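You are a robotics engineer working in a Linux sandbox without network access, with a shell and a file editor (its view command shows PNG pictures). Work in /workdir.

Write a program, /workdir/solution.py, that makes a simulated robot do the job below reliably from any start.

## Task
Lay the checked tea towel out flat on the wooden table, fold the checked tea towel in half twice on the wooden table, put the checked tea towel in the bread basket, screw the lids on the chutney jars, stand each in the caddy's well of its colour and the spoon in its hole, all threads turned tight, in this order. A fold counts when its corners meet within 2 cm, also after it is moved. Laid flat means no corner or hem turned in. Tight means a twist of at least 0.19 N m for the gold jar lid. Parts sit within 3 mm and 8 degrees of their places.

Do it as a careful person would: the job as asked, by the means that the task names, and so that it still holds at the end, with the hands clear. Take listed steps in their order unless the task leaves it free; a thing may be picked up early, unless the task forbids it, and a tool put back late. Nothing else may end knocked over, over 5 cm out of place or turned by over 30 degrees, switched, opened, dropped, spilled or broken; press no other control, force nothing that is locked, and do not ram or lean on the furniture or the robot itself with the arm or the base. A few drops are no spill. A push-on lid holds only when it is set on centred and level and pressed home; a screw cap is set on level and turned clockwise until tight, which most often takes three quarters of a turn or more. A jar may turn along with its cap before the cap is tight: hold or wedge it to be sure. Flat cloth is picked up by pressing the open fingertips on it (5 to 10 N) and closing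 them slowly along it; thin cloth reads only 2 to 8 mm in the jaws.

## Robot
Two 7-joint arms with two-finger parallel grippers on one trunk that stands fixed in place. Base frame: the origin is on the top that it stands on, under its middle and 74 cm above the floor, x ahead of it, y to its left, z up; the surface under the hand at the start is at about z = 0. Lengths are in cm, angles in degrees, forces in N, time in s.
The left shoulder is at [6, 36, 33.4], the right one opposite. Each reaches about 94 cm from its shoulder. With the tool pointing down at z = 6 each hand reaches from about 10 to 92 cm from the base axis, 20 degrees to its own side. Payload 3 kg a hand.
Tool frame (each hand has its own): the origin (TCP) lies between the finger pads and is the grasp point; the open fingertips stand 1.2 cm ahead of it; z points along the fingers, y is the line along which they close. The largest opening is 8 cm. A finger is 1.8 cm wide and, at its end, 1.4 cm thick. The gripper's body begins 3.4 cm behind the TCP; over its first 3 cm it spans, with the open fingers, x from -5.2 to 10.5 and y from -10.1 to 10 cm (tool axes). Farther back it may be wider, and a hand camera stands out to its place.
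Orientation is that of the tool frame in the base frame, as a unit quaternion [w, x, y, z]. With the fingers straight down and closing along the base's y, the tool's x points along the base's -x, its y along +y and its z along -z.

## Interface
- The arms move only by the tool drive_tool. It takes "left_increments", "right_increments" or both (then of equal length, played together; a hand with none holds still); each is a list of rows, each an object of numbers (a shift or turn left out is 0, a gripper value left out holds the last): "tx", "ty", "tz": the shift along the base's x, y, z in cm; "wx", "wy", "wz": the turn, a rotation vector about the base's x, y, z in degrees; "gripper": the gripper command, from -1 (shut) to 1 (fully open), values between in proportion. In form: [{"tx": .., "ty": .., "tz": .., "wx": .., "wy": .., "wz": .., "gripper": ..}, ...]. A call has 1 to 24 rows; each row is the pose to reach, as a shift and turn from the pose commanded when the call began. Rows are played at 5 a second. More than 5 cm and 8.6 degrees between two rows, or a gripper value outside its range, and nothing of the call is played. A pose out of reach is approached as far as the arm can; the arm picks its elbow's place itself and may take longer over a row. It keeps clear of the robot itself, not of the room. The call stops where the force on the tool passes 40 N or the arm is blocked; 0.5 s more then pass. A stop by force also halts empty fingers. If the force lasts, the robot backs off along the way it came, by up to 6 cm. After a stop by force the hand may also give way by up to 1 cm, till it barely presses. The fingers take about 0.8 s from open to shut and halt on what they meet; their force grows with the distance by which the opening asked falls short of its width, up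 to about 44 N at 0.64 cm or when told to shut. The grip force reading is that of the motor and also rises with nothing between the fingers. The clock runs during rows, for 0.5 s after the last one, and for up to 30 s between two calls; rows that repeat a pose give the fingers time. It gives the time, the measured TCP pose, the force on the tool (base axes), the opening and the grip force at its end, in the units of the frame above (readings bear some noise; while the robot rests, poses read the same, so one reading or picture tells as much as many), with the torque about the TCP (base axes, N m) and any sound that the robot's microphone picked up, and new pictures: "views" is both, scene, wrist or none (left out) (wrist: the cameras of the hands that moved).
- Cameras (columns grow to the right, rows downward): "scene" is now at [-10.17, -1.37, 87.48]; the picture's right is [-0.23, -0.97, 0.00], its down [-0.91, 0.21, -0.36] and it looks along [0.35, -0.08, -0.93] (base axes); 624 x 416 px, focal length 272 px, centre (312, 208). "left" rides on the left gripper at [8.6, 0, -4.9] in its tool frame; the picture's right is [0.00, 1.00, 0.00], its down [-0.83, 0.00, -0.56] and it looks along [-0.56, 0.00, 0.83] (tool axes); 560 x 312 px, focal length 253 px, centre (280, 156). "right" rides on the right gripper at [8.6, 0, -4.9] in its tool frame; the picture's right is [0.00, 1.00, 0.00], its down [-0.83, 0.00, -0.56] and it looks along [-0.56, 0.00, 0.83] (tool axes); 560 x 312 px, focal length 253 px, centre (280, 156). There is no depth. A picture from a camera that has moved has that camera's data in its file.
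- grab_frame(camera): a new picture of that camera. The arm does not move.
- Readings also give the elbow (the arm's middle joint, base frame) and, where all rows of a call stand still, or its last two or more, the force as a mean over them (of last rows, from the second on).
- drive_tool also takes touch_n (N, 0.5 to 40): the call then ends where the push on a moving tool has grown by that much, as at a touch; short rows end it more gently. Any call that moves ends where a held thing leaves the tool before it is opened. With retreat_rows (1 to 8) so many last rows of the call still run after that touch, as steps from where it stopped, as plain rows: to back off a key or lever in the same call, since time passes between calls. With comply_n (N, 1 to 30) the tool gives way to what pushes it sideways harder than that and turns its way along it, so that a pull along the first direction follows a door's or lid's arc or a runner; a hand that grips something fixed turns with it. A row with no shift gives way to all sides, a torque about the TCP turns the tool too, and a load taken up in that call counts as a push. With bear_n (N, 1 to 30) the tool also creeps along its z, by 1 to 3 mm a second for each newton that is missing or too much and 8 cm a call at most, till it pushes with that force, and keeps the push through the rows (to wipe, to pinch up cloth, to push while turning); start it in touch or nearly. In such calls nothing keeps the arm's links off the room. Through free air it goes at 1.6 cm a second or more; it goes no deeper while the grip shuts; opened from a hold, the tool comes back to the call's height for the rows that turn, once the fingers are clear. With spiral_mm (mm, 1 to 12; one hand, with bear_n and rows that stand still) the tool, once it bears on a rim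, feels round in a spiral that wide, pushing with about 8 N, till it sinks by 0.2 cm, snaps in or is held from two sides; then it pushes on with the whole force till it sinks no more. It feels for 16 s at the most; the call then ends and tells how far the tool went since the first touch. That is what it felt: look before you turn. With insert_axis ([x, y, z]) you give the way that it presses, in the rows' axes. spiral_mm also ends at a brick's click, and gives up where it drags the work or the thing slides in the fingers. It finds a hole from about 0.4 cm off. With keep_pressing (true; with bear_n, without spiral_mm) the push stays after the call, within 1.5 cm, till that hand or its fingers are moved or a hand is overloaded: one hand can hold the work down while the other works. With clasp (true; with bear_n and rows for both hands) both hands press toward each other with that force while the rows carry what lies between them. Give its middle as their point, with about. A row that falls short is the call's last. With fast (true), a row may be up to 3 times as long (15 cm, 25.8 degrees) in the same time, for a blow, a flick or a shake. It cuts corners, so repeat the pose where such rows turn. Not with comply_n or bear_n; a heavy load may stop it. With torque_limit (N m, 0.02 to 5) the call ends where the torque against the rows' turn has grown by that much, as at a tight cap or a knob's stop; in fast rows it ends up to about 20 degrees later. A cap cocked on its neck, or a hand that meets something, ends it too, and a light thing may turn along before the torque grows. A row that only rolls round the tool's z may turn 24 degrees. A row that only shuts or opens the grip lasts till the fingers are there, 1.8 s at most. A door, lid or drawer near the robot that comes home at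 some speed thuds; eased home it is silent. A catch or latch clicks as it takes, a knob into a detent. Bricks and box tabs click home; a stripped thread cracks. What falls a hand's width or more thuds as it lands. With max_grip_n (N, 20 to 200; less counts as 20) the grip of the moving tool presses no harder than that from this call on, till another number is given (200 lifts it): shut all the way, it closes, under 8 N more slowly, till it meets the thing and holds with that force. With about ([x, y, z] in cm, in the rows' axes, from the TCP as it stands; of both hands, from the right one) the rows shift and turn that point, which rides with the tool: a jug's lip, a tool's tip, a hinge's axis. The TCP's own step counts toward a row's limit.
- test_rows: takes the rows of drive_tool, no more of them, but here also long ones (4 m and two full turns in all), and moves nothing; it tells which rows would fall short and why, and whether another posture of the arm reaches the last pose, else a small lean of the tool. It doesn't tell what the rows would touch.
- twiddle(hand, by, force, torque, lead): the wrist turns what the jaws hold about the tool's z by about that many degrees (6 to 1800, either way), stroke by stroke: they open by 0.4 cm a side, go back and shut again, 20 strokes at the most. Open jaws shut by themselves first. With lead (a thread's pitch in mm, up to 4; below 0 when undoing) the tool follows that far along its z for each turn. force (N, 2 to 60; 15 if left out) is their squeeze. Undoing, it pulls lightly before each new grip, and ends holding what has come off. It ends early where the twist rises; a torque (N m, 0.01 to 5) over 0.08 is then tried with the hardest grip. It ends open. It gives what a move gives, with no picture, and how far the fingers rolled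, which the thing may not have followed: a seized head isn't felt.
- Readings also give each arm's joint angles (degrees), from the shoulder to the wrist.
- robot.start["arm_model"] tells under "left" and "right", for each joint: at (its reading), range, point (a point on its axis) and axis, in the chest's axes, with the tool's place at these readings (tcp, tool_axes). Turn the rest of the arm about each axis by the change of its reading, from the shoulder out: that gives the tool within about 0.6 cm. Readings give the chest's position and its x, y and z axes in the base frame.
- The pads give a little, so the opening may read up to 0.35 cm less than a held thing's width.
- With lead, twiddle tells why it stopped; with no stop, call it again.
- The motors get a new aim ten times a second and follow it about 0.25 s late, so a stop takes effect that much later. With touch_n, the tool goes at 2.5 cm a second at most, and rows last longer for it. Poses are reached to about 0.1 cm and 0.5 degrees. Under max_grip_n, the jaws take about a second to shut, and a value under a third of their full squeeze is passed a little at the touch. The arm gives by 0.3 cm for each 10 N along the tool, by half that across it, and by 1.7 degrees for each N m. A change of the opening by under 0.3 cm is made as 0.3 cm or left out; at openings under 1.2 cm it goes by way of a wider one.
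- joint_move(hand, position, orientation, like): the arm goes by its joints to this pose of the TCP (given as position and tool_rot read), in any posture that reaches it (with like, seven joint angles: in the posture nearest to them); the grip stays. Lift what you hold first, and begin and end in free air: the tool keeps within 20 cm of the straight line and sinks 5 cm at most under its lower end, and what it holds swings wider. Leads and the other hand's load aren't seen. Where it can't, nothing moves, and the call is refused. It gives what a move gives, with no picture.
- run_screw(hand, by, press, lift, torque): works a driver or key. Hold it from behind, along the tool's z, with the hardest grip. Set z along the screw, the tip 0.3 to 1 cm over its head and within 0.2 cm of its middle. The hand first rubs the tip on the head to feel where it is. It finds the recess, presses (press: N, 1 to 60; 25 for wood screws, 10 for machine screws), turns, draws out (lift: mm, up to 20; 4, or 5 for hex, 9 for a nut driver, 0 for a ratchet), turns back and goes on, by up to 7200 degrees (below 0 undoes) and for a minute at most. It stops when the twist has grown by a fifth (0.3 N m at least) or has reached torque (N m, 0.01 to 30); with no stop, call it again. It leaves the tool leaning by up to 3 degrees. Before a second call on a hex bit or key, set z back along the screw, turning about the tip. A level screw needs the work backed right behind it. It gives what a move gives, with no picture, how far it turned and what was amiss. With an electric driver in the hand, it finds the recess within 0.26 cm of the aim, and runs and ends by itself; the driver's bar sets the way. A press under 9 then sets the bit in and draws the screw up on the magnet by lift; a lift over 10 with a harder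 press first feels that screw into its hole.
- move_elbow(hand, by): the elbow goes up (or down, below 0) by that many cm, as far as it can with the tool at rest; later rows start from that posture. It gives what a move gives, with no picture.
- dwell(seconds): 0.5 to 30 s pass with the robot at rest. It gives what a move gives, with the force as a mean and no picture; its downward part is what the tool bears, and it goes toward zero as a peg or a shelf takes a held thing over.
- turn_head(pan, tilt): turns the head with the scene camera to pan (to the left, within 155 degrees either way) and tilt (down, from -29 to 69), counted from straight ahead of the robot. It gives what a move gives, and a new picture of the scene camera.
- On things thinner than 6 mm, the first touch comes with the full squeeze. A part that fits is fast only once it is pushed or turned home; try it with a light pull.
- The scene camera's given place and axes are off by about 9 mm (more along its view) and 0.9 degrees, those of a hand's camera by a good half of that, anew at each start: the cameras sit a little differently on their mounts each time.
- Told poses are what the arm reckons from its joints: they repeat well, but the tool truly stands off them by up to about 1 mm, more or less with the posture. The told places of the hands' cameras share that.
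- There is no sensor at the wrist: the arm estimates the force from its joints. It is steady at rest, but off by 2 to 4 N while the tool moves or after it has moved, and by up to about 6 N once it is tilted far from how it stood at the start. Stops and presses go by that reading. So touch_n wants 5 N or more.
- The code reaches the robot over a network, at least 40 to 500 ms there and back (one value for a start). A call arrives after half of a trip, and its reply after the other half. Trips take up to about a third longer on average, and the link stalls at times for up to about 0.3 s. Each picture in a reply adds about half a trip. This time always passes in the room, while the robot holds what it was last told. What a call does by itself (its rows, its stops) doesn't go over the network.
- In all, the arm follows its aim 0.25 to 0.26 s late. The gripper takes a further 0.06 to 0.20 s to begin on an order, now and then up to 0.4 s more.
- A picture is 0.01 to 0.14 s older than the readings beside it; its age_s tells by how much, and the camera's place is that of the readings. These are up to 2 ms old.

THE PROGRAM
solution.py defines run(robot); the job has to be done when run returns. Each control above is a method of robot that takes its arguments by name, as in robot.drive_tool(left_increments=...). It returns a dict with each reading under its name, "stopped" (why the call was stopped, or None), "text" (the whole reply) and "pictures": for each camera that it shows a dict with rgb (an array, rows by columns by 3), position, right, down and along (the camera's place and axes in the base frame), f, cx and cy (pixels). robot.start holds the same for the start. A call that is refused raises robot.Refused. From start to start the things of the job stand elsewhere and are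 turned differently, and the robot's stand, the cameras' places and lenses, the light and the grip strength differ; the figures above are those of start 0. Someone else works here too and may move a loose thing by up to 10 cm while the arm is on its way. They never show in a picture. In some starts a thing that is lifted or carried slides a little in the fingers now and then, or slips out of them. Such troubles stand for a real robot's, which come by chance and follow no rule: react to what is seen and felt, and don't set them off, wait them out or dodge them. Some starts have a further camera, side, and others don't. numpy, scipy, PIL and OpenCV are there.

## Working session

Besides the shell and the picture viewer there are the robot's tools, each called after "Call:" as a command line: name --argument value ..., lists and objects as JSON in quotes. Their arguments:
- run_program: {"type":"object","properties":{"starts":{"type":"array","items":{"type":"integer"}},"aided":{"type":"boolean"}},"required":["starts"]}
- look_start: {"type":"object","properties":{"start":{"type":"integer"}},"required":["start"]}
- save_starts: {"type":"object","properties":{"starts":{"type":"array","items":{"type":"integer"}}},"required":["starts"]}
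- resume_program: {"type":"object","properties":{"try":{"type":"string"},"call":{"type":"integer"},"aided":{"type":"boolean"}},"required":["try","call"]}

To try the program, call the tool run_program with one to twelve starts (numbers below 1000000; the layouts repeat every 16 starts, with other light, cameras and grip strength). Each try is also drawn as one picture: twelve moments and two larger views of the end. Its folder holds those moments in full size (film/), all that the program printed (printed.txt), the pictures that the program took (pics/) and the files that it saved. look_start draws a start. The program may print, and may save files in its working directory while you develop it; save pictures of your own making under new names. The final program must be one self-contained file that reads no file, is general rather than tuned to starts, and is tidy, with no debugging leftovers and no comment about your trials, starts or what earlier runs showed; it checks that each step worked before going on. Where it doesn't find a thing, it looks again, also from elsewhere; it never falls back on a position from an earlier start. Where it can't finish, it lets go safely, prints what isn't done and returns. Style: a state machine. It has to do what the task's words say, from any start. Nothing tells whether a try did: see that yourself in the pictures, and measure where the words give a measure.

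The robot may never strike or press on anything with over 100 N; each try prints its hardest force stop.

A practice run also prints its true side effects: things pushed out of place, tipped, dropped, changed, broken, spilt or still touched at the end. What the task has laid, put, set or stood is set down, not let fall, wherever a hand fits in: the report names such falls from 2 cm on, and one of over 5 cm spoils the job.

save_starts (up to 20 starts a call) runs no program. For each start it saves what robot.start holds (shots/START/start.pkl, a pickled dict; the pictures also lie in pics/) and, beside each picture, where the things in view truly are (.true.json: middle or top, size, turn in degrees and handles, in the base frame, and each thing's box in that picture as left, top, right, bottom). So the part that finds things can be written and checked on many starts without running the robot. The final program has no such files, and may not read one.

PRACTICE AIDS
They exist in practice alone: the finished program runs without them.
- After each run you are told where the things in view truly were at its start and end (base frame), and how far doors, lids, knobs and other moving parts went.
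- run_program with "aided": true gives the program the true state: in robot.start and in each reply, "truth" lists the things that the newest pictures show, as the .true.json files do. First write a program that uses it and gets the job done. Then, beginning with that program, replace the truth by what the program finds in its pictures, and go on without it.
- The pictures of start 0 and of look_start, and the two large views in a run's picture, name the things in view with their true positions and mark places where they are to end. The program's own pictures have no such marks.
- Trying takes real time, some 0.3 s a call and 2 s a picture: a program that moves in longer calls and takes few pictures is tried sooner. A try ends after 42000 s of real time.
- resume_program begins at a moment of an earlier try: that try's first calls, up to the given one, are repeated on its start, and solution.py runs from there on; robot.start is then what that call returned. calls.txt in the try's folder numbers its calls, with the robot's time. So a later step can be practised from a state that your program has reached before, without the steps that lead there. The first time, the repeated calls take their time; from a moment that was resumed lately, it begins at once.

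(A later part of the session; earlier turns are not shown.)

```bash
cd /workdir; cat src/g_towel.py | head -340
```

```text
# ---------------------------------------------------------------- the towel

CLEAR_AREA = vec(57.0, 29.2)  # the middle of the free part of the table that both hands reach
ROOM = vec(38.0, 5.0), vec(76.7, 53.0)  # the least and greatest x and y that the spread towel is slid to
HANG_HEIGHT = 53.0
NEAREST = {"left": 33.0, "right": 27.0}  # how close to its shoulder a hand pinches
EDGE_INSET, EDGE_OPENING = 3.9, 4.5  # how far inside an edge the inner finger is set, and the jaws' opening
CRUMPLED, FLAT, HALVED, QUARTERED, IN_BASKET = range(5)
SIZE = {FLAT: (WIDTH, LENGTH), HALVED: (WIDTH / 2 + 0.5, LENGTH + 0.3), QUARTERED: (WIDTH / 2 + 0.6, LENGTH / 2 + 0.6)}
TOLERANCE = {FLAT: 1.6, HALVED: 2.2, QUARTERED: 1.6}  # how far the size may be off before a stage counts as lost
EVENNESS = {FLAT: 0.78, HALVED: 0.55, QUARTERED: 0.75}  # how regular the weave has to look
LAYERS = {CRUMPLED: 1, FLAT: 1, HALVED: 2, QUARTERED: 4}
TABLE_EDGE, OVERHANG = 50.4, 2.7  # the table's left edge, and how far cloth stands over it without drooping
PLACE = {FLAT: vec(59.5, 29.8), HALVED: vec(46.0, TABLE_EDGE + OVERHANG - 7.8), QUARTERED: vec(55.5, TABLE_EDGE + OVERHANG - 7.8)}
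LEEWAY = {FLAT: (0.7, 0.9, 7.0), HALVED: (1.5, 0.4, 1.5), QUARTERED: (3.0, 0.7, 4.0)}  # in x, y and yaw
FLAP = 4.3  # how much cloth a fold takes into the jaws
DRAWN_TO = 20.1  # how near the far edge comes to where the lifted one lay; nearer if the jaws took more
HOLD = 1.6  # how far from their ends corners are gripped by the faces
TURN_OVER = [(-0.9, 0.3, -95, -60), (-0.6, 0.65, -100, -35), (-0.1, 0.88, -110, -15), (0.4, 0.75, -110, -10),
             (0.75, 0.45, -110, 0), (0.93, 0.22, -100, 30), (1.0, 0.13, -100, 58)]  # ahead and up from the crease, lean, roll
SWEEP = [(4.9, 2.8, 1.05), (10.5, 8.3, 1.1), (20, 17.5, 1.2)]  # from the crease, from the open side, and up
SWEEP_IN_BASKET = [(-2.0, 2.5, 1.7), (3.0, -1.8, 1.9), (8.0, -6.2, 2.6)]  # ahead and left of the towel's middle, and up
GIVING, TAKING = pose((37, -14), 29, -60, 55), pose((38.15, -16.0), 27.2, -60, -60)
INTO_BASKET = [(23, 27, -58, -56, 0), (23, 24.5, -58, -56, 0), (18, 20, -58, -56, -10), (11.5, 13.5, -64, -48, -20),
               (5, 8, -75, -32, -22), (1.5, 5.3, -84, -20, -19), (0, 4.4, -87, -15, -17)]  # way still to go, z, yaw, lean, roll


def abreast(span, stations):
    """Paths for both hands side by side along y, from stations (x, y of the middle, z, tilt toward +x, lean).

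    The lean tips the right hand, and with it its camera, over the towel and away from what stands beside it.
    """
    return {"left": [pose((x, y + span / 2), z, -90, 0, tilt) for x, y, z, tilt, _ in stations],
            "right": [pose((x, y - span / 2), z, 90, -lean, -tilt) for x, y, z, tilt, lean in stations]}


def hanging_from(xy, z=HANG_HEIGHT):
    """The left hand's pose for holding the towel up over a place, leaning outward to keep the wrist low."""
    return pose(xy, z, heading(np.asarray(xy) - SHOULDER["left"]), 50 * z / HANG_HEIGHT)


def across_corner(corner, opening):
    """The grasp that closes across a corner's axis, with both fingers on the cloth."""
    return pose(corner.xy + (opening - 1.2) * toward(corner.inward), 0, corner.inward)


def along_edge(corner, side, offset=2.0):
    """The grasp that gathers an edge next to its corner; `side` is 1 for the corner's left edge, -1 for its right."""
    along, inward = corner.inward + 45 * side, corner.inward - 45 * side
    return pose(corner.xy + offset * toward(along) + (EDGE_INSET - EDGE_OPENING / 2) * toward(inward), 0, along)


def near_grasp(hand, corner):
    """The grasp at this hand's end of an edge that faces the robot."""
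    return along_edge(corner, 1 if hand == "right" else -1)


class Fold:
    """Places the hands for the first fold. Distances count from `origin` along `way`, toward the edge that stays."""

    HOLDS = {"left": (18.5, 0, 0.96), "right": (-17.5, -15, 1.0)}  # how far left of the middle, lean, a factor on heights

    def __init__(self, origin, way):
        self.origin, self.way = origin, way

    def point(self, along, left=0.0):
        return self.origin + np.multiply.outer(along, self.way) + np.multiply.outer(left, left_of(self.way))

    def pose(self, hand, along, z):
        side, lean, factor = self.HOLDS[hand]
        xy = self.point(along, side)
        return pose(xy, factor * z, nearest_turn(heading(-side * left_of(self.way)), mid_yaw(hand, xy)), lean)

    def paths(self, stations):
        return {hand: [self.pose(hand, *station) for station in stations] for hand in HANDS}


class TowelWork:
    """States for the towel. Each one returns the state that follows.

    The towel is hung from one corner to find the opposite one, stretched between these two to bring
    out a third, and spread from a long edge. Both hands fold it, and the right one trails it into the basket.
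    """

    def __init__(self, worker):
        self.worker = worker
        self.stage = CRUMPLED
        self.towel = None
        self.box = None
        self.basket = None
        self.lead = None  # the heading of the end by which the towel is best hung next
        self.setbacks = 0  # how many there were since the towel was last lifted by a corner
        self.laid = self.smoothed = self.stroked = 0  # how often each was done since the step before it
        overview = Towel(View(worker.reading["pictures"]["scene"], Lens()), vec(37, -20), 55, last_row=np.inf)
        self.place = overview.centre if overview.found else CLEAR_AREA  # where the towel was last seen

    def undone(self):
        return ["laying the towel flat", "folding the towel once", "folding the towel again",
                "putting the towel in the basket"][self.stage:]

    # ---- looking

    def look(self, hand, xy, height, reach=32.0):
        """The towel as seen from above a place."""
        yaws = [0.0] if norm(xy - CLEAR_AREA) < 1 else heading(xy - SHOULDER[hand]) + vec(0, -40, 40)
        self.worker.travel(hand, [view_pose(xy - height * math.tan(math.radians(27.5 + lean)) * toward(yaw), height, yaw, lean)
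                                  for lean in (-18.5, -5, 10) for yaw in yaws], over=14.0)
        return Towel(self.worker.view(hand), xy, reach)

    def look_over(self, xy):
        """The towel as seen over a place by the hand on that side, with the other one out of the way."""
        if xy[1] < -34:
            self.worker.park("left")
            return Towel(self.worker.look_down("right", xy, 42, -26.0, over=22.0), xy)
        self.worker.park("right")
        if xy[1] > 36 and self.stage > FLAT:
            return Towel(self.worker.look_down("left", vec(min(xy[0], 64), xy[1]), 36, -26.0, yaws=(90, 70)), xy)
        return self.look("left", CLEAR_AREA if norm(xy - CLEAR_AREA) < 12 else xy, 47 if xy[1] > 0 else 38)

    def find_towel(self):
        """Looks from one place after another till a picture shows all of the towel."""
        places = [self.place, CLEAR_AREA, vec(35, 0), vec(28, -22), vec(35, -55), vec(30, 30)]
        for _ in range(9):
            xy = places.pop(0)
            with contextlib.suppress(OutOfReach):
                towel = self.look_over(xy)
                if towel.found and towel.area > 60:
                    self.towel, self.place = towel, towel.centre
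                    if towel.whole or norm(towel.centre - xy) < 3:
                        return towel
                    places.insert(0, towel.centre)
            places.append(xy)
        raise Setback("the towel is not to be seen")

    def look_at_basket(self):
        """Looks down from one place after another till the basket is seen from above; returns that view."""
        places = [vec(25, -55), vec(30, -75), vec(30, -30), vec(50, -70)]
        places = places if self.basket is None else [self.basket.centre] + places
        while places:
            xy = places.pop(0)
            with contextlib.suppress(OutOfReach):
                view = self.worker.look_down("right", xy, 42, -26.0, over=22.0)
                basket = find_basket(view, xy, 22)
                if basket is not None:
                    self.basket, self.worker.posts["basket"] = basket, rim_posts(basket)
                    return view
        raise Setback("the basket is not to be seen")

    def look_close(self, hand):
        """The towel as the hand sees it from over its grasp; unless it is held, it has to lie where it was seen before."""
        here = self.worker.pose(hand)[:2]
        towel = Towel(self.worker.view(hand), here, 16.0)
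        if towel.found:
            rim = self.towel.rim
            expected = rim[(towel.grid.at(towel.in_sight, rim) > 0.9) & (np.linalg.norm(rim - here, axis=1) < 11)]
            gaps = np.linalg.norm(expected[::3, None] - towel.outline[::3], axis=2).min(axis=1)
            if any(map(self.worker.has_cloth, HANDS)) or len(gaps) and np.percentile(gaps, 60) < 1.2 + 0.6 * self.setbacks:
                return towel
        raise Setback("the towel is no longer where it was")

    def confirm(self, hand, corner):
        """The same corner as the hand's camera sees it from close by."""
        return next((seen for seen in self.look_close(hand).corners() if norm(seen.xy - corner.xy) < 2.0), corner)

    def misfit(self, stage):
        """How far the towel's outline is from the rectangle that it makes at this stage."""
        self.box, stray = self.towel.rectangle()
        size = vec(self.box.depth, self.box.breadth)
        return max(stray, *np.abs((size if stage == FLAT else np.sort(size)) - SIZE[stage]))

    def keeps_shape(self):
        """Tells whether the towel still lies as its stage has it. Glare frays an outline, so folds go by size and weave."""
        if self.stage <= FLAT:
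            return self.stage == FLAT and self.misfit(FLAT) < TOLERANCE[FLAT]
        self.box = box = self.towel.rectangle()[0]
        error = np.abs(np.sort([box.depth, box.breadth]) - SIZE[self.stage]).max()
        return error < TOLERANCE[self.stage] and self.towel.evenness(box) > EVENNESS[self.stage]

    def way_back(self):
        """The shift in x and y and the turn that bring the towel to the place for its next step."""
        x, y = PLACE[self.stage] - self.box.centre
        return vec(min(x, ROOM[1][0] - self.box.corners()[:, 0].max()), y, -self.box.yaw)

    def near_edge(self):
        """The corners of a long edge that faces the robot, one for each hand, or None."""
        corners = self.towel.corners(0.55)
        pairs = list(itertools.permutations(corners, 2))
        pairs += [(corner, self.towel.edge_end(corner, side))[::side] for corner in corners for side in (1, -1)]
        for right, left in filter(all, pairs):
            along = heading(left.xy - right.xy)
            turns = (nearest_turn(right.inward - along + 45, 0), nearest_turn(left.inward - along + 135, 0))
            if LENGTH - 3.5 < norm(left.xy - right.xy) < LENGTH + 1 and abs(along - 90) < 30 and max(map(abs, turns)) < 33:
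                return {"left": left, "right": right}
        return None

    def free_corner(self, hand):
        """A corner of the towel, or else one of its tips, that this hand can pinch; another after two setbacks; or None.

        Hung from a corner whose long edge is its right one, the towel later shows a long edge uppermost.
        """
        towel = self.towel
        options = [] if self.lead is None else [towel.tip(toward(self.lead))]
        options += sorted(towel.corners(0.6), key=towel.long_side)
        options += [towel.tip(toward(heading(vec(55, 10) - towel.centre) + turn)) for turn in (0, 60, -60, 120, -120, 180)]
        options = [corner for corner in options
                   if norm(corner.xy - SHOULDER["left"]) > 42 and self.placed(hand, across_corner(corner, 5.0)) is not None]
        return options[self.setbacks // 2 % len(options)] if options else None

    def turned_corners(self):
        """The corners of the spread towel that stand up or are turned in."""
        clean = self.towel.corners(0.66)
        return [xy for xy in self.box.corners() if all(norm(corner.xy - xy) > 2 for corner in clean)]

    # ---- handling

    def placed(self, hand, grasp):
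        """The grasp within the wrist's range, leant and turned as little as keeps the hand clear; or None."""
        middle = mid_yaw(hand, grasp)
        yaws = np.clip(nearest_turn(grasp[3], middle) + vec(0, 15, -15, 30, -30), middle - YAW_RANGE, middle + YAW_RANGE)
        options = [pose(grasp, 1.3, yaw, lean) for yaw in yaws for lean in (0, -8, -15, -25)]
        return next((p for p in options if self.worker.is_free(p) and NEAREST[hand] < norm(p[:2] - SHOULDER[hand]) < 78), None)

    def hover(self, grasps, opening):
        """Brings the hands over their grasps; returns these as the hands can take them."""
        grasps = {hand: self.placed(hand, p) for hand, p in grasps.items()}
        if any(p is None for p in grasps.values()):
            raise Setback("there is no room for the hand at the towel")
        for hand in sorted(grasps):
            self.worker.travel(hand, at_height(grasps[hand], 13), over=13, opening=opening)
        return grasps

    def pinch_corner(self, hand, corner, turn=0.0):
        """Pinches a corner across its axis, a little wider and farther in after each miss."""
        for opening in (5.0, 5.5, 6.0):
            grasp = self.hover({hand: shifted(across_corner(corner, opening), yaw=turn)}, opening)[hand]
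            corner = self.confirm(hand, corner)
            below = BASKET_FLOOR if self.basket is not None and self.basket.contains(grasp[:2]) else 0.0
            if self.worker.pinch({hand: pose(across_corner(corner, opening), *grasp[2:])}, opening, 1 + below / PLY):
                return
        raise Setback("the towel's corner could not be pinched")

    def pinch_edges(self, corners, grasp_at):
        """Pinches next to these corners, given for each hand. A hand that misses tries again, wider."""
        grasps = self.hover({hand: grasp_at(hand, corner) for hand, corner in corners.items()}, EDGE_OPENING)
        grasps = {hand: pose(grasp_at(hand, self.confirm(hand, corners[hand])), *p[2:]) for hand, p in grasps.items()}
        for extra in (0.0, 0.5, 1.0):
            if self.worker.pinch(grasps, EDGE_OPENING + extra):
                return
            grasps = {hand: p for hand, p in grasps.items() if not self.worker.has_cloth(hand)}
        raise Setback("the towel could not be pinched")

    def span(self):
        return norm(self.worker.pose("left")[:2] - self.worker.pose("right")[:2])

    def tauten(self, longest):
        """Draws the left hand away from the right till the cloth pulls; returns how far apart they end."""
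        worker = self.worker
        left, right = worker.pose("left"), worker.pose("right")
        if not worker.move(left=pose((left[0], right[1] + longest), *left[2:]), step=0.4, opening=0, touch_n=6):
            worker.move(left=shifted(worker.pose("left"), (0, -1.0)), opening=0)
        worker.check_cloth(*HANDS)
        return self.span()

    def pressing(self, places, shift, turn, yaw):
        """The left hand's pose for pressing on the towel, at the first place with room for this shift and turn."""
        for xy in np.atleast_2d(places):
            for angle in nearest_turn(yaw, mid_yaw("left", xy) - turn / 2, 180) + vec(0, 30, -30, 60, -60, 90, -90):
                press = pose(xy, 0, angle, 15 * math.cos(math.radians(angle)) * (xy[0] > 60))
                press = at_height(press, contact_height(press, LAYERS[self.stage]) - 0.3)
                if all(self.worker.is_free(shifted(press, k * shift, 0, k * turn), 8.0) for k in (0, 0.5, 1)):
                    return press
        raise Setback("there is no room for the hand at the towel")

    def slide(self, places, shift, turn, yaw):
        """Presses the left hand's open fingertips on the towel, draws it along and turns it."""
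        worker, press = self.worker, self.pressing(places, shift, turn, yaw)
        worker.travel("left", at_height(press, 3), over=12, opening=8.0)
        worker.move(left=press, step=0.3)
        shares = np.linspace(0, 1, 1 + min(MAX_ROWS - 2, int(1 + norm(shift) / 0.7 + abs(turn) / 2)))[1:]
        rows = [dict(zip(ROW_KEYS, vec(*(k * shift), 0, 0, 0, k * (2 - k) * turn))) for k in shares]
        worker.play({"left": rows + [dict(rows[-1], tz=z) for z in (0.3, 0.8)]})
        worker.lift("left", 10)
        self.place = self.place + shift

    def draw(self, shift, turn=0.0):
        """Slides and turns the towel: a spread one by its leading side, a strip nearer to the end that has farther to go."""
        box, offset = self.box, np.zeros(2)
        if self.stage <= FLAT:
            shares = np.abs([unit(shift) @ box.ahead, unit(shift) @ box.left])
            room = (vec(box.depth, box.breadth) / 2 - np.maximum(3.0, 1.5 + 5.4 * shares[::-1])) / (shares + 1e-6)
            offset = room.min() * unit(shift)
        elif self.stage == HALVED:
            offset = np.clip(turn * shift[1] / 4, -4, 9) * box.ahead
        way = shift + norm(offset) * toward(heading(offset) + turn) - offset
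        places = [box.centre + share * offset for share in (1.0, 0.85, 0.7)]
        self.slide(places, way, turn, box.yaw + 90 if self.stage == HALVED else heading(shift))

    def grip_overhang(self, grasp):
        """Takes all layers that stand over the table's edge by their faces. Drawing back as it closes combs their tips out."""
        worker = self.worker
        grasp = pose((grasp[0], TABLE_EDGE + FINGERTIP + 0.25), 0.1, *grasp[3:])
        worker.move(left=[pose(grasp, 22, grasp[3]), shifted(grasp, (0, 8), 11), shifted(grasp, (0, 5))], opening=6.5)
        worker.move(left=grasp, step=1.0, touch_n=8)
        worker.shut_gently("left", vec(0, 0.5, 0.4))

    def take_edge(self, fold):
        """Scoops up the cloth next to both ends of the edge that is to be folded over."""
        worker, missing = self.worker, HANDS
        for hand, z in zip(HANDS, (13, 8)):
            worker.travel(hand, fold.pose(hand, FLAP - 2.75, z), over=z + 2, opening=5.5)
        self.look_close("left")
        for _ in range(3):
            worker.scoop({hand: fold.pose(hand, FLAP, 0) for hand in missing}, -fold.way, 5.5)
            missing = [hand for hand in missing if not worker.has_cloth(hand)]
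            if not missing:
                return
        raise Setback("the towel's edge could not be taken")

    def far_edge(self, guess, way):
        """The middle of the edge that trails on the table, and the way toward it; each camera gives what is near it."""
        points = [np.empty((0, 2))]
        for hand in HANDS:
            towel = Towel(self.worker.view(hand), guess, LENGTH / 2 + 12, z=0.25, last_row=np.inf)
            if towel.found:
                points.append(towel.rim[np.abs((towel.rim - self.worker.pose(hand)[:2]) @ left_of(way)) < 19])
        return fit_end(np.concatenate(points), guess, way, LENGTH)

    def wipe_open(self, fold, flap):
        """Lets go of a folded-over edge. The trailing finger catches its turned-back hem, lifts it over and presses it.

        A step gives that finger's place from where the cloth was pinned, its height over the cloth and the jaws' opening.
        """
        back_off = [(-0.9, 1.3, 2.0), (-1.5, 1.3, 4.0), (-2.0, 1.3, 6.0)] + [(-2.2, 1.3, 8.0)] * 4
        stroke = [(-2.2, 0.6), (-2.2, 0.25), (-1.4, 0.2), (-0.6, 0.2), (0.2, 0.2), (0.9, 0.25), (1.6, 0.4), (2.3, 0.7),
                  (3.0, 0.95), (3.7, 0.9), (4.2, 0.6)] + [(FLAP, up) for up in (0.25, 0.0, -0.2, -0.28, 1.0, 3.0)]

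        def at(hand, along, up, width):
            roll = np.interp(along, (0.2, 3.0), (4, 13))
```

```bash
cd /workdir; cat src/g_towel.py | tail -n +341
```

```text
            p = fold.pose(hand, along + np.interp(along, (0, FLAP), (-flap, -FLAP)) + width / 2, 0)
            slope = math.sin(math.radians(roll))
            z = contact_height(p, 2) + up + (width / 2 + 1.4) * slope
            return tipped(shifted(p, -FINGERTIP * slope * fold.way, z), fold.way, roll)

        for steps in (back_off, [(along, up, np.clip(6.3 - along, 2.7, 8.0)) for along, up in stroke]):
            self.worker.play_grips({hand: [self.worker.pose(hand)] + [at(hand, *step) for step in steps] for hand in HANDS},
                                   [step[2] for step in steps])
        self.worker.move(**{hand: shifted(self.worker.pose(hand), -3 * fold.way, 8) for hand in HANDS})

    def stroke_down(self, touch, stroke):
        """Strokes a corner flat with the left hand's shut fingers, and presses it where they touch at the stroke's end."""
        worker = self.worker
        worker.travel("left", shifted(touch, -stroke, 4), over=touch[2] + 6, opening=0)
        worker.move(left=[shifted(touch, -stroke, 0.7), shifted(touch, z=0.25)], step=1.0)
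        worker.move(left=[shifted(touch, z=-0.25), shifted(touch, z=0.4)], step=0.3)
        worker.lift("left", 8)

    # ---- states

    def survey(self):
        """Looks at the towel and picks the step that brings it on from how it lies."""
        towel = self.find_towel()
        if self.stage == HALVED and self.misfit(HALVED) < 4 and WIDTH < self.box.depth < LENGTH - 0.4 and self.smoothed < 2:
            return self.stretch_strip
        if not self.keeps_shape():
            self.stage = FLAT if self.misfit(FLAT) < 1.0 and towel.evenness(self.box) > EVENNESS[FLAT] else CRUMPLED
        if self.stage == HALVED and self.box.breadth > self.box.depth:
            return self.turn_strip
        if self.misfit(FLAT) < 2.2 and self.box.centre[0] > CLEAR_AREA[0] and self.stroked < 3 and self.turned_corners():
            return self.stroke_corner
        if self.stage != CRUMPLED:
            if (np.abs(self.way_back()) > LEEWAY[self.stage]).any():
                return self.bring_back
            return {FLAT: self.fold_once, HALVED: self.fold_again, QUARTERED: self.take_corners}[self.stage]
        if self.laid and self.smoothed < 2 and self.misfit(FLAT) < 5.5:
            return self.smooth
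        edge = towel.area > 0.57 * LENGTH * WIDTH and self.near_edge()
        if edge and self.laid < 3 and all(self.placed(hand, near_grasp(hand, edge[hand])) is not None for hand in HANDS):
            return self.lay_flat
        return self.hang_from_corner

    def fetch(self):
        """Draws a towel that the left hand cannot reach toward the middle of the table."""
        worker = self.worker
        worker.park("left")
        with contextlib.suppress(Setback):
            self.look_at_basket()
        corner = self.free_corner("right")
        if corner is None:
            raise Setback("the towel lies out of reach")
        self.pinch_corner("right", corner, nearest_turn(corner.inward, mid_yaw("right", corner.xy), 180) - corner.inward)
        held = worker.pose("right")
        worker.carry(right=[at_height(held, 14), pose((40, max(held[1], -40)), 28, 0), pose((40, -12), 4, 30)])
        worker.release(["right"])
        self.place, self.setbacks = vec(38, -20), 0
        return self.survey

    def hang_from_corner(self):
        """Lifts the towel by one corner and trails it down, so that the opposite corner comes to lie at its end."""
        worker, towel = self.worker, self.towel
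        corner = self.free_corner("left")
        if corner is None or self.setbacks % 4 == 3 and towel.centre[1] < 0:
            return self.fetch
        worker.park("right")
        self.pinch_corner("left", corner)
        start, held = vec(42, -14), worker.pose("left")
        over = np.clip(towel.centre, (34, -24), (49, 36))
        worker.carry(left=[at_height(held, 8), hanging_from((held[:2] + over) / 2, 26), hanging_from(over),
                           hanging_from((41, (over[1] + start[1]) / 2)), hanging_from(start)], step=4.0)
        self.place, self.lead, self.setbacks, self.laid = CLEAR_AREA, None, 0, 0
        worker.carry(left=[hanging_from((43, -8), 41), pose((47, 16), 27, -70, 20), pose((54, 51), 14, -90)], step=3.0)
        return self.stretch_diagonal

    def stretch_diagonal(self):
        """Takes the towel's end with the right hand and lays it down from its diagonal, the side corners trailing.

        A towel that trails short is not held by a single corner; it is put down, to be hung from its end.
        """
        worker = self.worker
        self.towel = self.look("right", vec(49, 18), 32)
        end = self.towel.found and self.towel.tip(vec(0, -1))
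        if not end or end.xy[1] > 19:
            worker.carry(left=[pose((60, 48), 9, -90), pose((67, 46), 3, -90)])
            worker.release(["left"])
            self.lead = -100
            return self.survey
        self.pinch_corner("right", end)
        worker.carry(**abreast(32, [(48, 29, 18, 0, 0), (47, 24, 31, 0, 0)]))
        span = self.tauten(45)
        y = 8.0 + span / 2
        worker.carry(**abreast(span, [(56, y, 31, 25, 15), (71, y, 31, 55, 15)]), step=4.0)
        paths = abreast(span, [(71, y, 25, 55, 20), (65, y, 21, 40, 20), (55, y, 12, 15, 15), (45, y, 4.5, 0, 5)])
        paths["left"].append(pose((41, 47), 3, -90))
        paths["right"].append(pose((40, 7), 3, 90))
        worker.carry(**paths, step=2.5)
        worker.release(["left"])
        return self.spread_from_edge

    def spread_from_edge(self):
        """Takes the other end of the long edge that the right hand holds, and spreads the towel from that edge.

        That edge has to lie uppermost, or the other half would hang over it; then the towel is hung from that half's corner.
        """
        worker = self.worker
        self.towel = towel = self.look("left", CLEAR_AREA, 47)
        if not towel.found:
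            raise Setback("the towel is not to be seen")
        corner = towel.tip(toward(35))
        edge = worker.pose("right")[:2] - corner.xy
        ours, other = towel.continuity(corner), towel.continuity(towel.tip(toward(-35)))
        if not 28 < norm(edge) < 40 or ours < max(0.6, other - 0.04):
            worker.release(["right"])
            self.lead = -35 if other > 0.6 else None
            return self.survey
        if not corner.likeness:
            corner.inward = heading(edge) - 45
        self.pinch_edges({"left": corner}, lambda _, seen: shifted(along_edge(seen, -1, 1.3), yaw=180))

        def across(span, stations):
            return {"left": [pose((x, y + span / 2), z, 0, 0.3 * lean, -25) for x, y, z, lean in stations],
                    "right": [pose((x, y - span / 2), z, 90 + lean / 2, lean) for x, y, z, lean in stations]}

        worker.carry(left=[at_height(worker.pose("left"), 8)], right=[pose((44, 10), 10, 90)])
        worker.carry(**across(29, [(48, 25, 22, 0), (44, 25, 35, -20)]))
        worker.carry(**across(self.tauten(32) - 1, [(39, 27.5, 35, -40), (39, 27.5, 34, -40)]))
        worker.call("dwell", seconds=2.0)  # from rest, a brisk start leaves the hem behind, so that it is not turned under
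        worker.carry(left=[pose((48.5, 43), 26, 0, -12, -25), pose((57, 44), 18, 0, 5, -25), pose((64, 45), 9.5, 5, 15, -15),
                           pose((68, 45), 3.5, 10, 15)],
                     right=[pose((48.5, 12), 26, 70, -40), pose((55, 14), 17, 85, -30, -6), pose((61.5, 17), 9, 100, -18, -13),
                            pose((65, 18), 3.5, 115, -7, -20)], step=4.5)
        worker.release(HANDS)
        return self.survey

    def lay_flat(self):
        """Takes the clean near edge by both ends and lays the towel down toward the robot."""
        worker = self.worker
        self.pinch_edges(self.near_edge(), near_grasp)
        span, y = LENGTH - 4.2, CLEAR_AREA[1]
        worker.carry(**abreast(min(span, self.span()), [(47, y, 18, 0, 0), (52, y, 33, 15, 15)]), step=4.0)
        worker.carry(**abreast(span, [(73, y, 33, 55, 15)]), step=3.0)
        worker.call("dwell", seconds=2.0)  # a hem that swings forward as it lands is turned under
        worker.carry(**abreast(span, [(73, y, 30.5, 55, 15), (69, y, 28, 50, 15), (65, y, 24.7, 40, 15)]), step=1.2)
        worker.carry(**abreast(span, [(57, y, 17, 20, 10), (46, y, 5, 0, 0), (42, y, 1.75, 0, 0)]), step=2.5)
        worker.play({hand: [{"tx": -w / 2, "gripper": gripper_value(w)} for w in (0, 1.25, 2.5, 2.5)] for hand in HANDS})
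        worker.release(HANDS, 2.5)
        self.laid, self.smoothed, self.stroked = self.laid + 1, 0, 0
        return self.survey

    def smooth(self):
        """Draws out what is tucked under: slides the towel away from its near edge, and next time from its worst corner."""
        corners = self.box.corners()
        worst = max(corners, key=lambda xy: np.linalg.norm(self.towel.outline - xy, axis=1).min())
        away = np.sign(self.box.centre - worst) if self.smoothed else self.box.ahead
        self.smoothed += 1
        self.draw(np.clip(4.3 * away, ROOM[0] - corners.min(axis=0), ROOM[1] - corners.max(axis=0)))
        return self.survey

    def stroke_corner(self):
        """Strokes a corner of the spread towel outward."""
        corners = self.turned_corners()
        corner = corners[self.stroked % len(corners)]
        self.stroked += 1
        outward = np.sign(corner - self.box.centre)
        self.stroke_down(shifted(self.pressing(corner - outward, -3 * outward, 0, 0), z=0.3), 3 * outward)
        return self.survey

    def bring_back(self):
        """Slides the towel to where the hands can work on it."""
        shift, turn = self.way_back()[:2], self.way_back()[2]
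        if norm(shift) < (2.5 if abs(turn) > LEEWAY[self.stage][2] else 0.35):  # cloth follows a small turn only while it slides
            shift = shift + 3.5 * unit(CLEAR_AREA - (5, 0) - PLACE[self.stage])
        self.draw(shift, turn)
        return self.survey

    def fold_once(self):
        """Lifts the near edge, which draws the far one within reach, and lays it on that."""
        worker, half = self.worker, WIDTH / 2
        fold = Fold(self.box.point(-half, 0), self.box.ahead)
        if not all(worker.is_free(fold.pose(hand, FLAP - 2.75, FINGERTIP)) for hand in HANDS):
            return self.bring_back
        self.take_edge(fold)
        self.stage = CRUMPLED
        worker.carry(**fold.paths([(FLAP, 8), (2.5, 11.1), (2.0, 18.5)]), step=2.5)
        worker.carry(**fold.paths([(DRAWN_TO - half, 14.5)]), step=2.0)
        edge, way = self.far_edge(fold.point(DRAWN_TO), fold.way)
        flap = FLAP + float(np.clip(0.8 * (fold.point(DRAWN_TO) - edge) @ fold.way, -1.5, 1.5))
        fold, radius = Fold(edge, way), half - flap
        arc = [(along * radius - half, FINGERTIP + up * radius) for along, up in ((0.12, 1.14), (0.43, 0.94), (0.78, 0.48))]
        worker.carry(**fold.paths(arc + [(-flap - 0.9, 4.4), (-flap - 0.2, 3.1)]), step=2.0)
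        self.wipe_open(fold, flap)
        self.stage, self.place, self.smoothed = HALVED, fold.point(-half / 2), 0
        worker.park("right")
        for side, turn, length in ((-1, 0, 2.5), (1, 35, 3.5)):
            touch = pose(fold.point(-1.0, side * (LENGTH / 2 - 1.0)), FINGERTIP + 2.4 * PLY, heading(way) + turn - 90)
            self.stroke_down(touch, length * toward(heading(way) + turn))
        return self.survey

    def turn_strip(self):
        """Turns the halved towel till its open side nearly faces the table's edge."""
        press = self.box.point(1.0, 2.3)
        self.slide(press, vec(44, 43) - press, 80 - self.box.yaw, self.box.yaw - 20)
        return self.survey

    def stretch_strip(self):
        """Draws a ridge out of the halved towel."""
        self.smoothed += 1
        self.slide(self.box.point(self.box.depth / 2 - 4, 0), 3 * self.box.ahead, 0, self.box.yaw)
        return self.survey

    def fold_again(self):
        """Takes the near pair of corners where it stands over the table's edge, and turns it over onto the far pair."""
        worker, box, radius = self.worker, self.box, LENGTH / 2 - HOLD
        self.grip_overhang(pose(box.point(-radius, 6.5), 0, 90, -100, -80))
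        crease = worker.pose("left")[:2] + (radius + 0.4) * box.ahead - 0.3 * box.left
        self.stage = CRUMPLED
        worker.carry(left=[pose(crease + ahead * radius * box.ahead, up * radius, 90, lean, roll)
                           for ahead, up, lean, roll in TURN_OVER], step=2.0)
        self.let_go_outward()
        self.stage, self.place = QUARTERED, box.point(LENGTH / 4, 0)
        return self.open_flap

    def let_go_outward(self):
        """Opens the left hand upward at the table's edge, and draws the lower finger out."""
        worker, end = self.worker, self.worker.pose("left")
        widths = vec(0.8, 1.6, 2.4, 2.4)
        worker.play_grips({"left": [end] + [shifted(end, z=width / 2) for width in widths]}, widths)
        worker.move(left=[shifted(end, (-0.5, 4), 1.2), pose(end[:2] + (-6, 7), 14, 90, -90), pose((52, 50), 28, 90)], step=3.0)

    def open_flap(self):
        """The half that was turned over by one corner trails its other one; a finger sweeps that into place."""
        for _ in range(3):
            self.find_towel()
            done, box = self.keeps_shape(), self.box
            if abs(box.depth - LENGTH / 2) > 5 or abs(box.yaw) > 20:
                break
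            if done:
                self.draw(vec(0, TABLE_EDGE - 1.0 - box.corners()[:, 1].max()))  # the fold is judged with all of it on the table
                break
            path = [pose(box.corners()[1] + ahead * box.ahead - right * box.left, FINGERTIP + up, box.yaw - 20)
                    for ahead, right, up in SWEEP]
            self.worker.travel("left", at_height(path[0], 8), over=12, opening=0)
            self.worker.move(left=path, step=1.0)
            self.worker.lift("left", 12)
        return self.survey

    def take_corners(self):
        """Lifts the folded towel by the faces of all four corners."""
        self.grip_overhang(pose(self.box.corners()[2] - (HOLD + 0.3, 0), 0, -52, 52, -80))
        self.stage, held, inward = CRUMPLED, self.worker.pose("left")[:2], toward(-142)
        self.worker.carry(left=[pose(held + way * inward, z, -52, 52, roll)
                                for way, z, roll in ((0, 4, -60), (3, 11, -35), (8, 19, -12), (12, 27, 0))], step=2.5)
        return self.hand_over

    def hand_over(self):
        """The right hand grips the towel just below the corners."""
        worker, outward = self.worker, toward(GIVING[3])
        self.look_at_basket()
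        worker.travel("right", shifted(TAKING, 12 * outward, 5), over=34, opening=7.0)
        worker.carry(left=GIVING)
        self.place = GIVING[:2]
        worker.move(right=TAKING, step=1.5)
        worker.shut_gently("right")
        worker.grip("left", 3.0)
        worker.move(left=shifted(GIVING, -12 * outward, 8))
        worker.park("left")
        return self.put_in_basket

    def put_in_basket(self):
        """Lays the towel down along the basket's diagonal and lets go just over its floor."""
        worker, basket = self.worker, self.basket
        end, back = basket.point(7.0, 3.7), toward(basket.yaw - 147)
        path = [pose(end + distance * back, z, basket.yaw + yaw, lean, roll) for distance, z, yaw, lean, roll in INTO_BASKET]
        worker.carry(right=path[0])
        worker.call("dwell", seconds=1.5)
        seen = find_basket(worker.view("right"), basket.centre, 14)
        if seen is not None and norm(seen.centre - basket.centre) > 2.0:
            self.basket = seen
            return self.put_in_basket
        self.place = basket.centre
        worker.carry(right=path[1:-1], step=2.0)
        worker.move(right=path[-1], step=0.5, opening=0, touch_n=10)
        worker.release(["right"], 3.0, 8.0)
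        self.smoothed = 0
        return self.check_basket

    def check_basket(self):
        self.towel = towel = Towel(self.look_at_basket(), self.basket.centre, z=BASKET_FLOOR + 1.0)
        if not towel.found or not self.basket.contains(towel.outline, 1.0):
            raise Setback("the towel does not lie inside the basket")
        self.place = towel.centre
        misfit, evenness = self.misfit(QUARTERED), towel.evenness(self.box)
        if evenness < 0.72 and misfit < 6 and self.smoothed < 3:
            return self.smooth_in_basket
        if evenness < 0.5 or misfit > 2.2 or towel.notch(self.box) > 1.75:
            raise Setback("the towel's folds did not hold in the basket")
        self.stage = IN_BASKET
        return None

    def smooth_in_basket(self):
        """Sweeps a corner of the upper half open that curled over while the towel hung."""
        worker, box = self.worker, self.box
        level = BASKET_FLOOR + FINGERTIP - 0.3 * self.smoothed  # a low sweep drags the layers apart, so the first is high
        self.smoothed += 1
        path = [pose(self.basket.clip(box.point(ahead, left), 3.4), level + up, box.yaw - 45)
                for ahead, left, up in SWEEP_IN_BASKET]
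        start = worker.travel("right", [pose(path[0], 8, path[0][3], lean) for lean in (-12, -20, -30)], over=8, opening=0)
        worker.move(right=[at_height(start, path[0][2] + contact_height(start, 0) - FINGERTIP)] + path[1:], step=1.0)
        worker.lift("right", 12)
        return self.check_basket

    def recover(self):
        """Lays down what the hands still hold, and gets them clear."""
        worker = self.worker
        self.setbacks += 1
        holding = [hand for hand in HANDS if worker.has_cloth(hand) and worker.pose(hand)[2] > 10]
        for hand in HANDS:
            if hand not in holding:
                worker.release([hand])
                worker.park(hand)
        if holding:
            high = float(np.clip(max(worker.pose(hand)[2] for hand in holding), 12, 35))
            paths = abreast(float(np.clip(self.span(), 20, 28)), [(46, 27, high, 0, 0), (53, 27, 3.5, 0, 0)])
            worker.move(**{hand: paths[hand] for hand in holding}, step=3.0)
            self.place = CLEAR_AREA
            worker.release(holding)
```

```bash
cd /workdir; cat src/a_base.py src/e_basket.py
```

```text
"""Folds the tea towel into the bread basket, closes the chutney jars and fills the caddy.

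Lengths are in cm, angles in degrees and forces in N, all in the base frame. A pose is
[x, y, z, yaw, lean, roll]: with the last three at zero the fingers point down and close along y;
lean tips them toward the heading `yaw` (away from the hand camera), roll toward `yaw` + 90.
"""
import contextlib
import itertools
import math
from functools import partial

import cv2
import numpy as np
from scipy import ndimage
from scipy.optimize import least_squares, minimize
from scipy.spatial.transform import Rotation

HANDS = ("left", "right")
SHOULDER = {"left": np.array([6.0, 36.0]), "right": np.array([6.0, -36.0])}
MID_YAW = {"left": -45.0, "right": 45.0}  # middle of the wrist's range, counted from the arm's heading
YAW_RANGE = 135.0
MAX_ROWS = 24
ROW_KEYS = ("tx", "ty", "tz", "wx", "wy", "wz")


class Setback(Exception):
    """A step did not work as planned; the state machine looks again and repeats it."""


class OutOfReach(Setback):
    """A hand did not get to a pose."""


# ---------------------------------------------------------------- geometry

def vec(*values):
    return np.array(values, float)


def norm(v):
    return float(np.linalg.norm(v))


def unit(v):
    return np.asarray(v, float) / max(norm(v), 1e-9)


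def heading(v):
    return math.degrees(math.atan2(v[1], v[0]))


def toward(angle):
    return vec(math.cos(math.radians(angle)), math.sin(math.radians(angle)))


def left_of(v):
    return vec(-v[1], v[0])


def nearest_turn(angle, wanted, period=360.0):
    """The angle, changed by whole periods, that lies nearest to `wanted`."""
    return (angle - wanted + period / 2) % period - period / 2 + wanted


def pose(xy, z, yaw=0.0, lean=0.0, roll=0.0):
    return vec(xy[0], xy[1], z, yaw, lean, roll)


def shifted(p, xy=(0.0, 0.0), z=0.0, yaw=0.0):
    return p + pose(xy, z, yaw)


def at_height(p, z):
    return pose(p, z, *p[3:])


def rotation(p):
    return Rotation.from_euler("ZXY", [p[3], p[5], 180.0 - p[4]], degrees=True)


def mid_yaw(hand, xy):
    """The yaw at which the wrist stands in the middle of its range over this place."""
    return heading(np.asarray(xy[:2]) - SHOULDER[hand]) + MID_YAW[hand]


def gripper_value(opening):
    return float(np.clip(opening / 4.0 - 1.0, -1.0, 1.0))


def rows_along(poses, opening=None):
    """The rows that lead from the first of these poses through the others."""
    rows, turn = [], np.zeros(3)
    for p in poses[1:]:
        short = (rotation(p) * rotation(poses[0]).inv()).as_rotvec(degrees=True)
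        turn = min((short + 360 * k * unit(short) for k in (-1, 0, 1)), key=lambda t, last=turn: norm(t - last))
        rows.append(dict(zip(ROW_KEYS, map(float, np.r_[p[:3] - poses[0][:3], turn]))))
        if opening is not None:
            rows[-1]["gripper"] = gripper_value(opening)
    return rows


# ---------------------------------------------------------------- motion

class Arms:
    """Moves the hands through poses and keeps the newest readings."""

    def __init__(self, robot):
        self.robot = robot
        self.reading = robot.start

    def call(self, name, **arguments):
        try:
            reply = getattr(self.robot, name)(**arguments)
        except self.robot.Refused as refusal:
            raise Setback(f"{name} was refused: {refusal}") from refusal
        if "left_position" in reply:
            self.reading = reply
        return reply

    def rotation(self, hand):
        w, x, y, z = self.reading[hand + "_tool_rot"]
        return Rotation.from_quat([x, y, z, w])

    def pose(self, hand):
        position = self.reading[hand + "_position"]
        yaw, roll, pitch = self.rotation(hand).as_euler("ZXY", degrees=True)
        return vec(*position, nearest_turn(yaw, mid_yaw(hand, position)), nearest_turn(180.0 - pitch, 0.0), roll)

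    def width(self, hand):
        return self.reading[hand + "_width"]

    def force(self, hand):
        return np.array(self.reading[hand + "_ft_force"], float)

    def stopped_by(self, words):
        return words in (self.reading["stopped"] or "")

    def play(self, rows, **options):
        """Plays raw rows, given for each hand; tells whether all of them were played."""
        increments = {hand + "_increments": list(hand_rows) for hand, hand_rows in rows.items()}
        return not self.call("drive_tool", **increments, **options)["stopped"]

    def _steps(self, paths, step):
        """Cuts the hands' paths into equally many poses that are short enough for a row each."""
        steps = {hand: [self.pose(hand)] for hand in paths}
        for index in range(max(len(path) for path in paths.values())):
            goals = [path[min(index, len(path) - 1)] for path in paths.values()]
            changes = [goal - steps[hand][-1] for hand, goal in zip(paths, goals)]
            count = math.ceil(max(max(norm(c[:3]) / step, np.abs(c[3:]).sum() / 8.3, 1e-3) for c in changes))
            for hand, change in zip(paths, changes):
                start = steps[hand][-1]
                steps[hand] += [start + change * i / count for i in range(1, count + 1)]
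        return steps

    def move(self, step=4.5, opening=None, touch_n=None, max_grip_n=None, **paths):
        """Moves each named hand to a pose or through a list of poses.

        Returns True on arrival and False where `touch_n` ended the move; any other stop is a setback.
        """
        paths = {hand: np.atleast_2d(np.array(path, float)) for hand, path in paths.items()}
        options = {key: value for key, value in (("touch_n", touch_n), ("max_grip_n", max_grip_n)) if value}
        steps = self._steps(paths, step)
        for first in range(0, len(next(iter(steps.values()))) - 1, MAX_ROWS):
            chunk = {hand: poses[first:first + MAX_ROWS + 1] for hand, poses in steps.items()}
            if not self.play({hand: rows_along(poses, opening) for hand, poses in chunk.items()}, **options):
                if touch_n and self.stopped_by("as was asked"):
                    return False
                raise Setback(self.reading["stopped"].split(";")[0])
            for hand, poses in chunk.items():
                now = self.pose(hand)
                if norm(now[:3] - poses[-1][:3]) > 1.5 or (rotation(now) * rotation(poses[-1]).inv()).magnitude() > 0.15:
                    raise OutOfReach(f"the {hand} hand fell short of {np.round(poses[-1], 1).tolist()}")
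        return True

    def lift(self, hand, z, **options):
        """Raises the hand straight up to this height, if it is lower."""
        if self.pose(hand)[2] < z - 0.2:
            self.move(**{hand: at_height(self.pose(hand), z)}, **options)

    def grip(self, hands, opening, **options):
        hands = [hands] if isinstance(hands, str) else hands
        self.play({hand: [{"gripper": gripper_value(opening)}] * 2 for hand in hands}, **options)

    def reaches(self, hand, path):
        """Tells whether the hand can follow this path from where it is."""
        corners = [self.pose(hand)] + list(np.atleast_2d(np.array(path, float)))
        poses = corners[:1]
        for a, b in zip(corners, corners[1:]):
            count = math.ceil(max(np.abs(b - a)[3:].sum() / 60.0, 1e-3))
            poses += [a + (b - a) * i / count for i in range(1, count + 1)]
        reply = self.robot.test_rows(**{hand + "_increments": rows_along(poses)})
        return hand + " hand would fall short" not in reply


# ---------------------------------------------------------------- finding the basket

BASKET_LENGTH, BASKET_WIDTH, BASKET_RIM, BASKET_FLOOR = 28.0, 23.0, 3.8, 0.5


def find_basket(view, near, reach):
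    """The basket's rim as a rectangle, or None. Wicker is more golden than the table and all else on it."""
    grid = Grid(near - reach - 19, near + reach + 19, 0.25)
    red, yellow = view.tint(view.sample(grid.xy, BASKET_RIM))
    known = np.nan_to_num(yellow, nan=-1.0) > -0.2
    gold = np.where(known, np.clip((yellow - red) / 0.12, 0, 1) - 0.5, 0).astype(np.float32)

    def band(yaw, offset):
        """Points along the rim's straight parts, so far outside its edge."""
        along, across = (np.linspace(2.5 - size / 2, size / 2 - 2.5, 24) for size in (BASKET_LENGTH, BASKET_WIDTH))
        box = Rectangle(np.zeros(2), yaw, BASKET_LENGTH, BASKET_WIDTH)
        return np.array([box.point(along, side * (BASKET_WIDTH / 2 + offset)) for side in (-1, 1)]
                        + [box.point(side * (BASKET_LENGTH / 2 + offset), across) for side in (-1, 1)])

    def best_place(yaw):
        kernel = np.zeros((161, 161), np.float32)
        for offset in (-0.7, -0.3, 0.3, 0.7):
            columns, rows = np.rint(band(yaw, offset) / grid.cell).astype(int).reshape(-1, 2).T + 80
            np.add.at(kernel, (rows, columns), -np.sign(offset))
        score = cv2.filter2D(gold, -1, kernel, borderType=cv2.BORDER_CONSTANT)
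        best = np.unravel_index(score.argmax(), score.shape)
        return score[best], yaw, tuple(grid.xy[best])

    rough = max(map(best_place, range(-90, 90, 4)))[1]
    _, yaw, centre = max(map(best_place, range(rough - 3, rough + 4)))
    sides = (grid.at(gold, centre + band(yaw, -0.5)) - grid.at(gold, centre + band(yaw, 0.7))).mean(axis=1)
    if min(sides[:2].max(), sides[2:].max()) < 0.45 or norm(centre - near) > reach:
        return None
    return Rectangle(vec(*centre), yaw, BASKET_LENGTH, BASKET_WIDTH)


def rim_posts(basket):
    """The basket's rim as a row of upright posts."""
    corners = basket.corners()
    return [(*xy, 1.2, BASKET_RIM + 0.4) for xy in np.linspace(corners, np.roll(corners, 1, axis=0), 19).reshape(-1, 2)]
```

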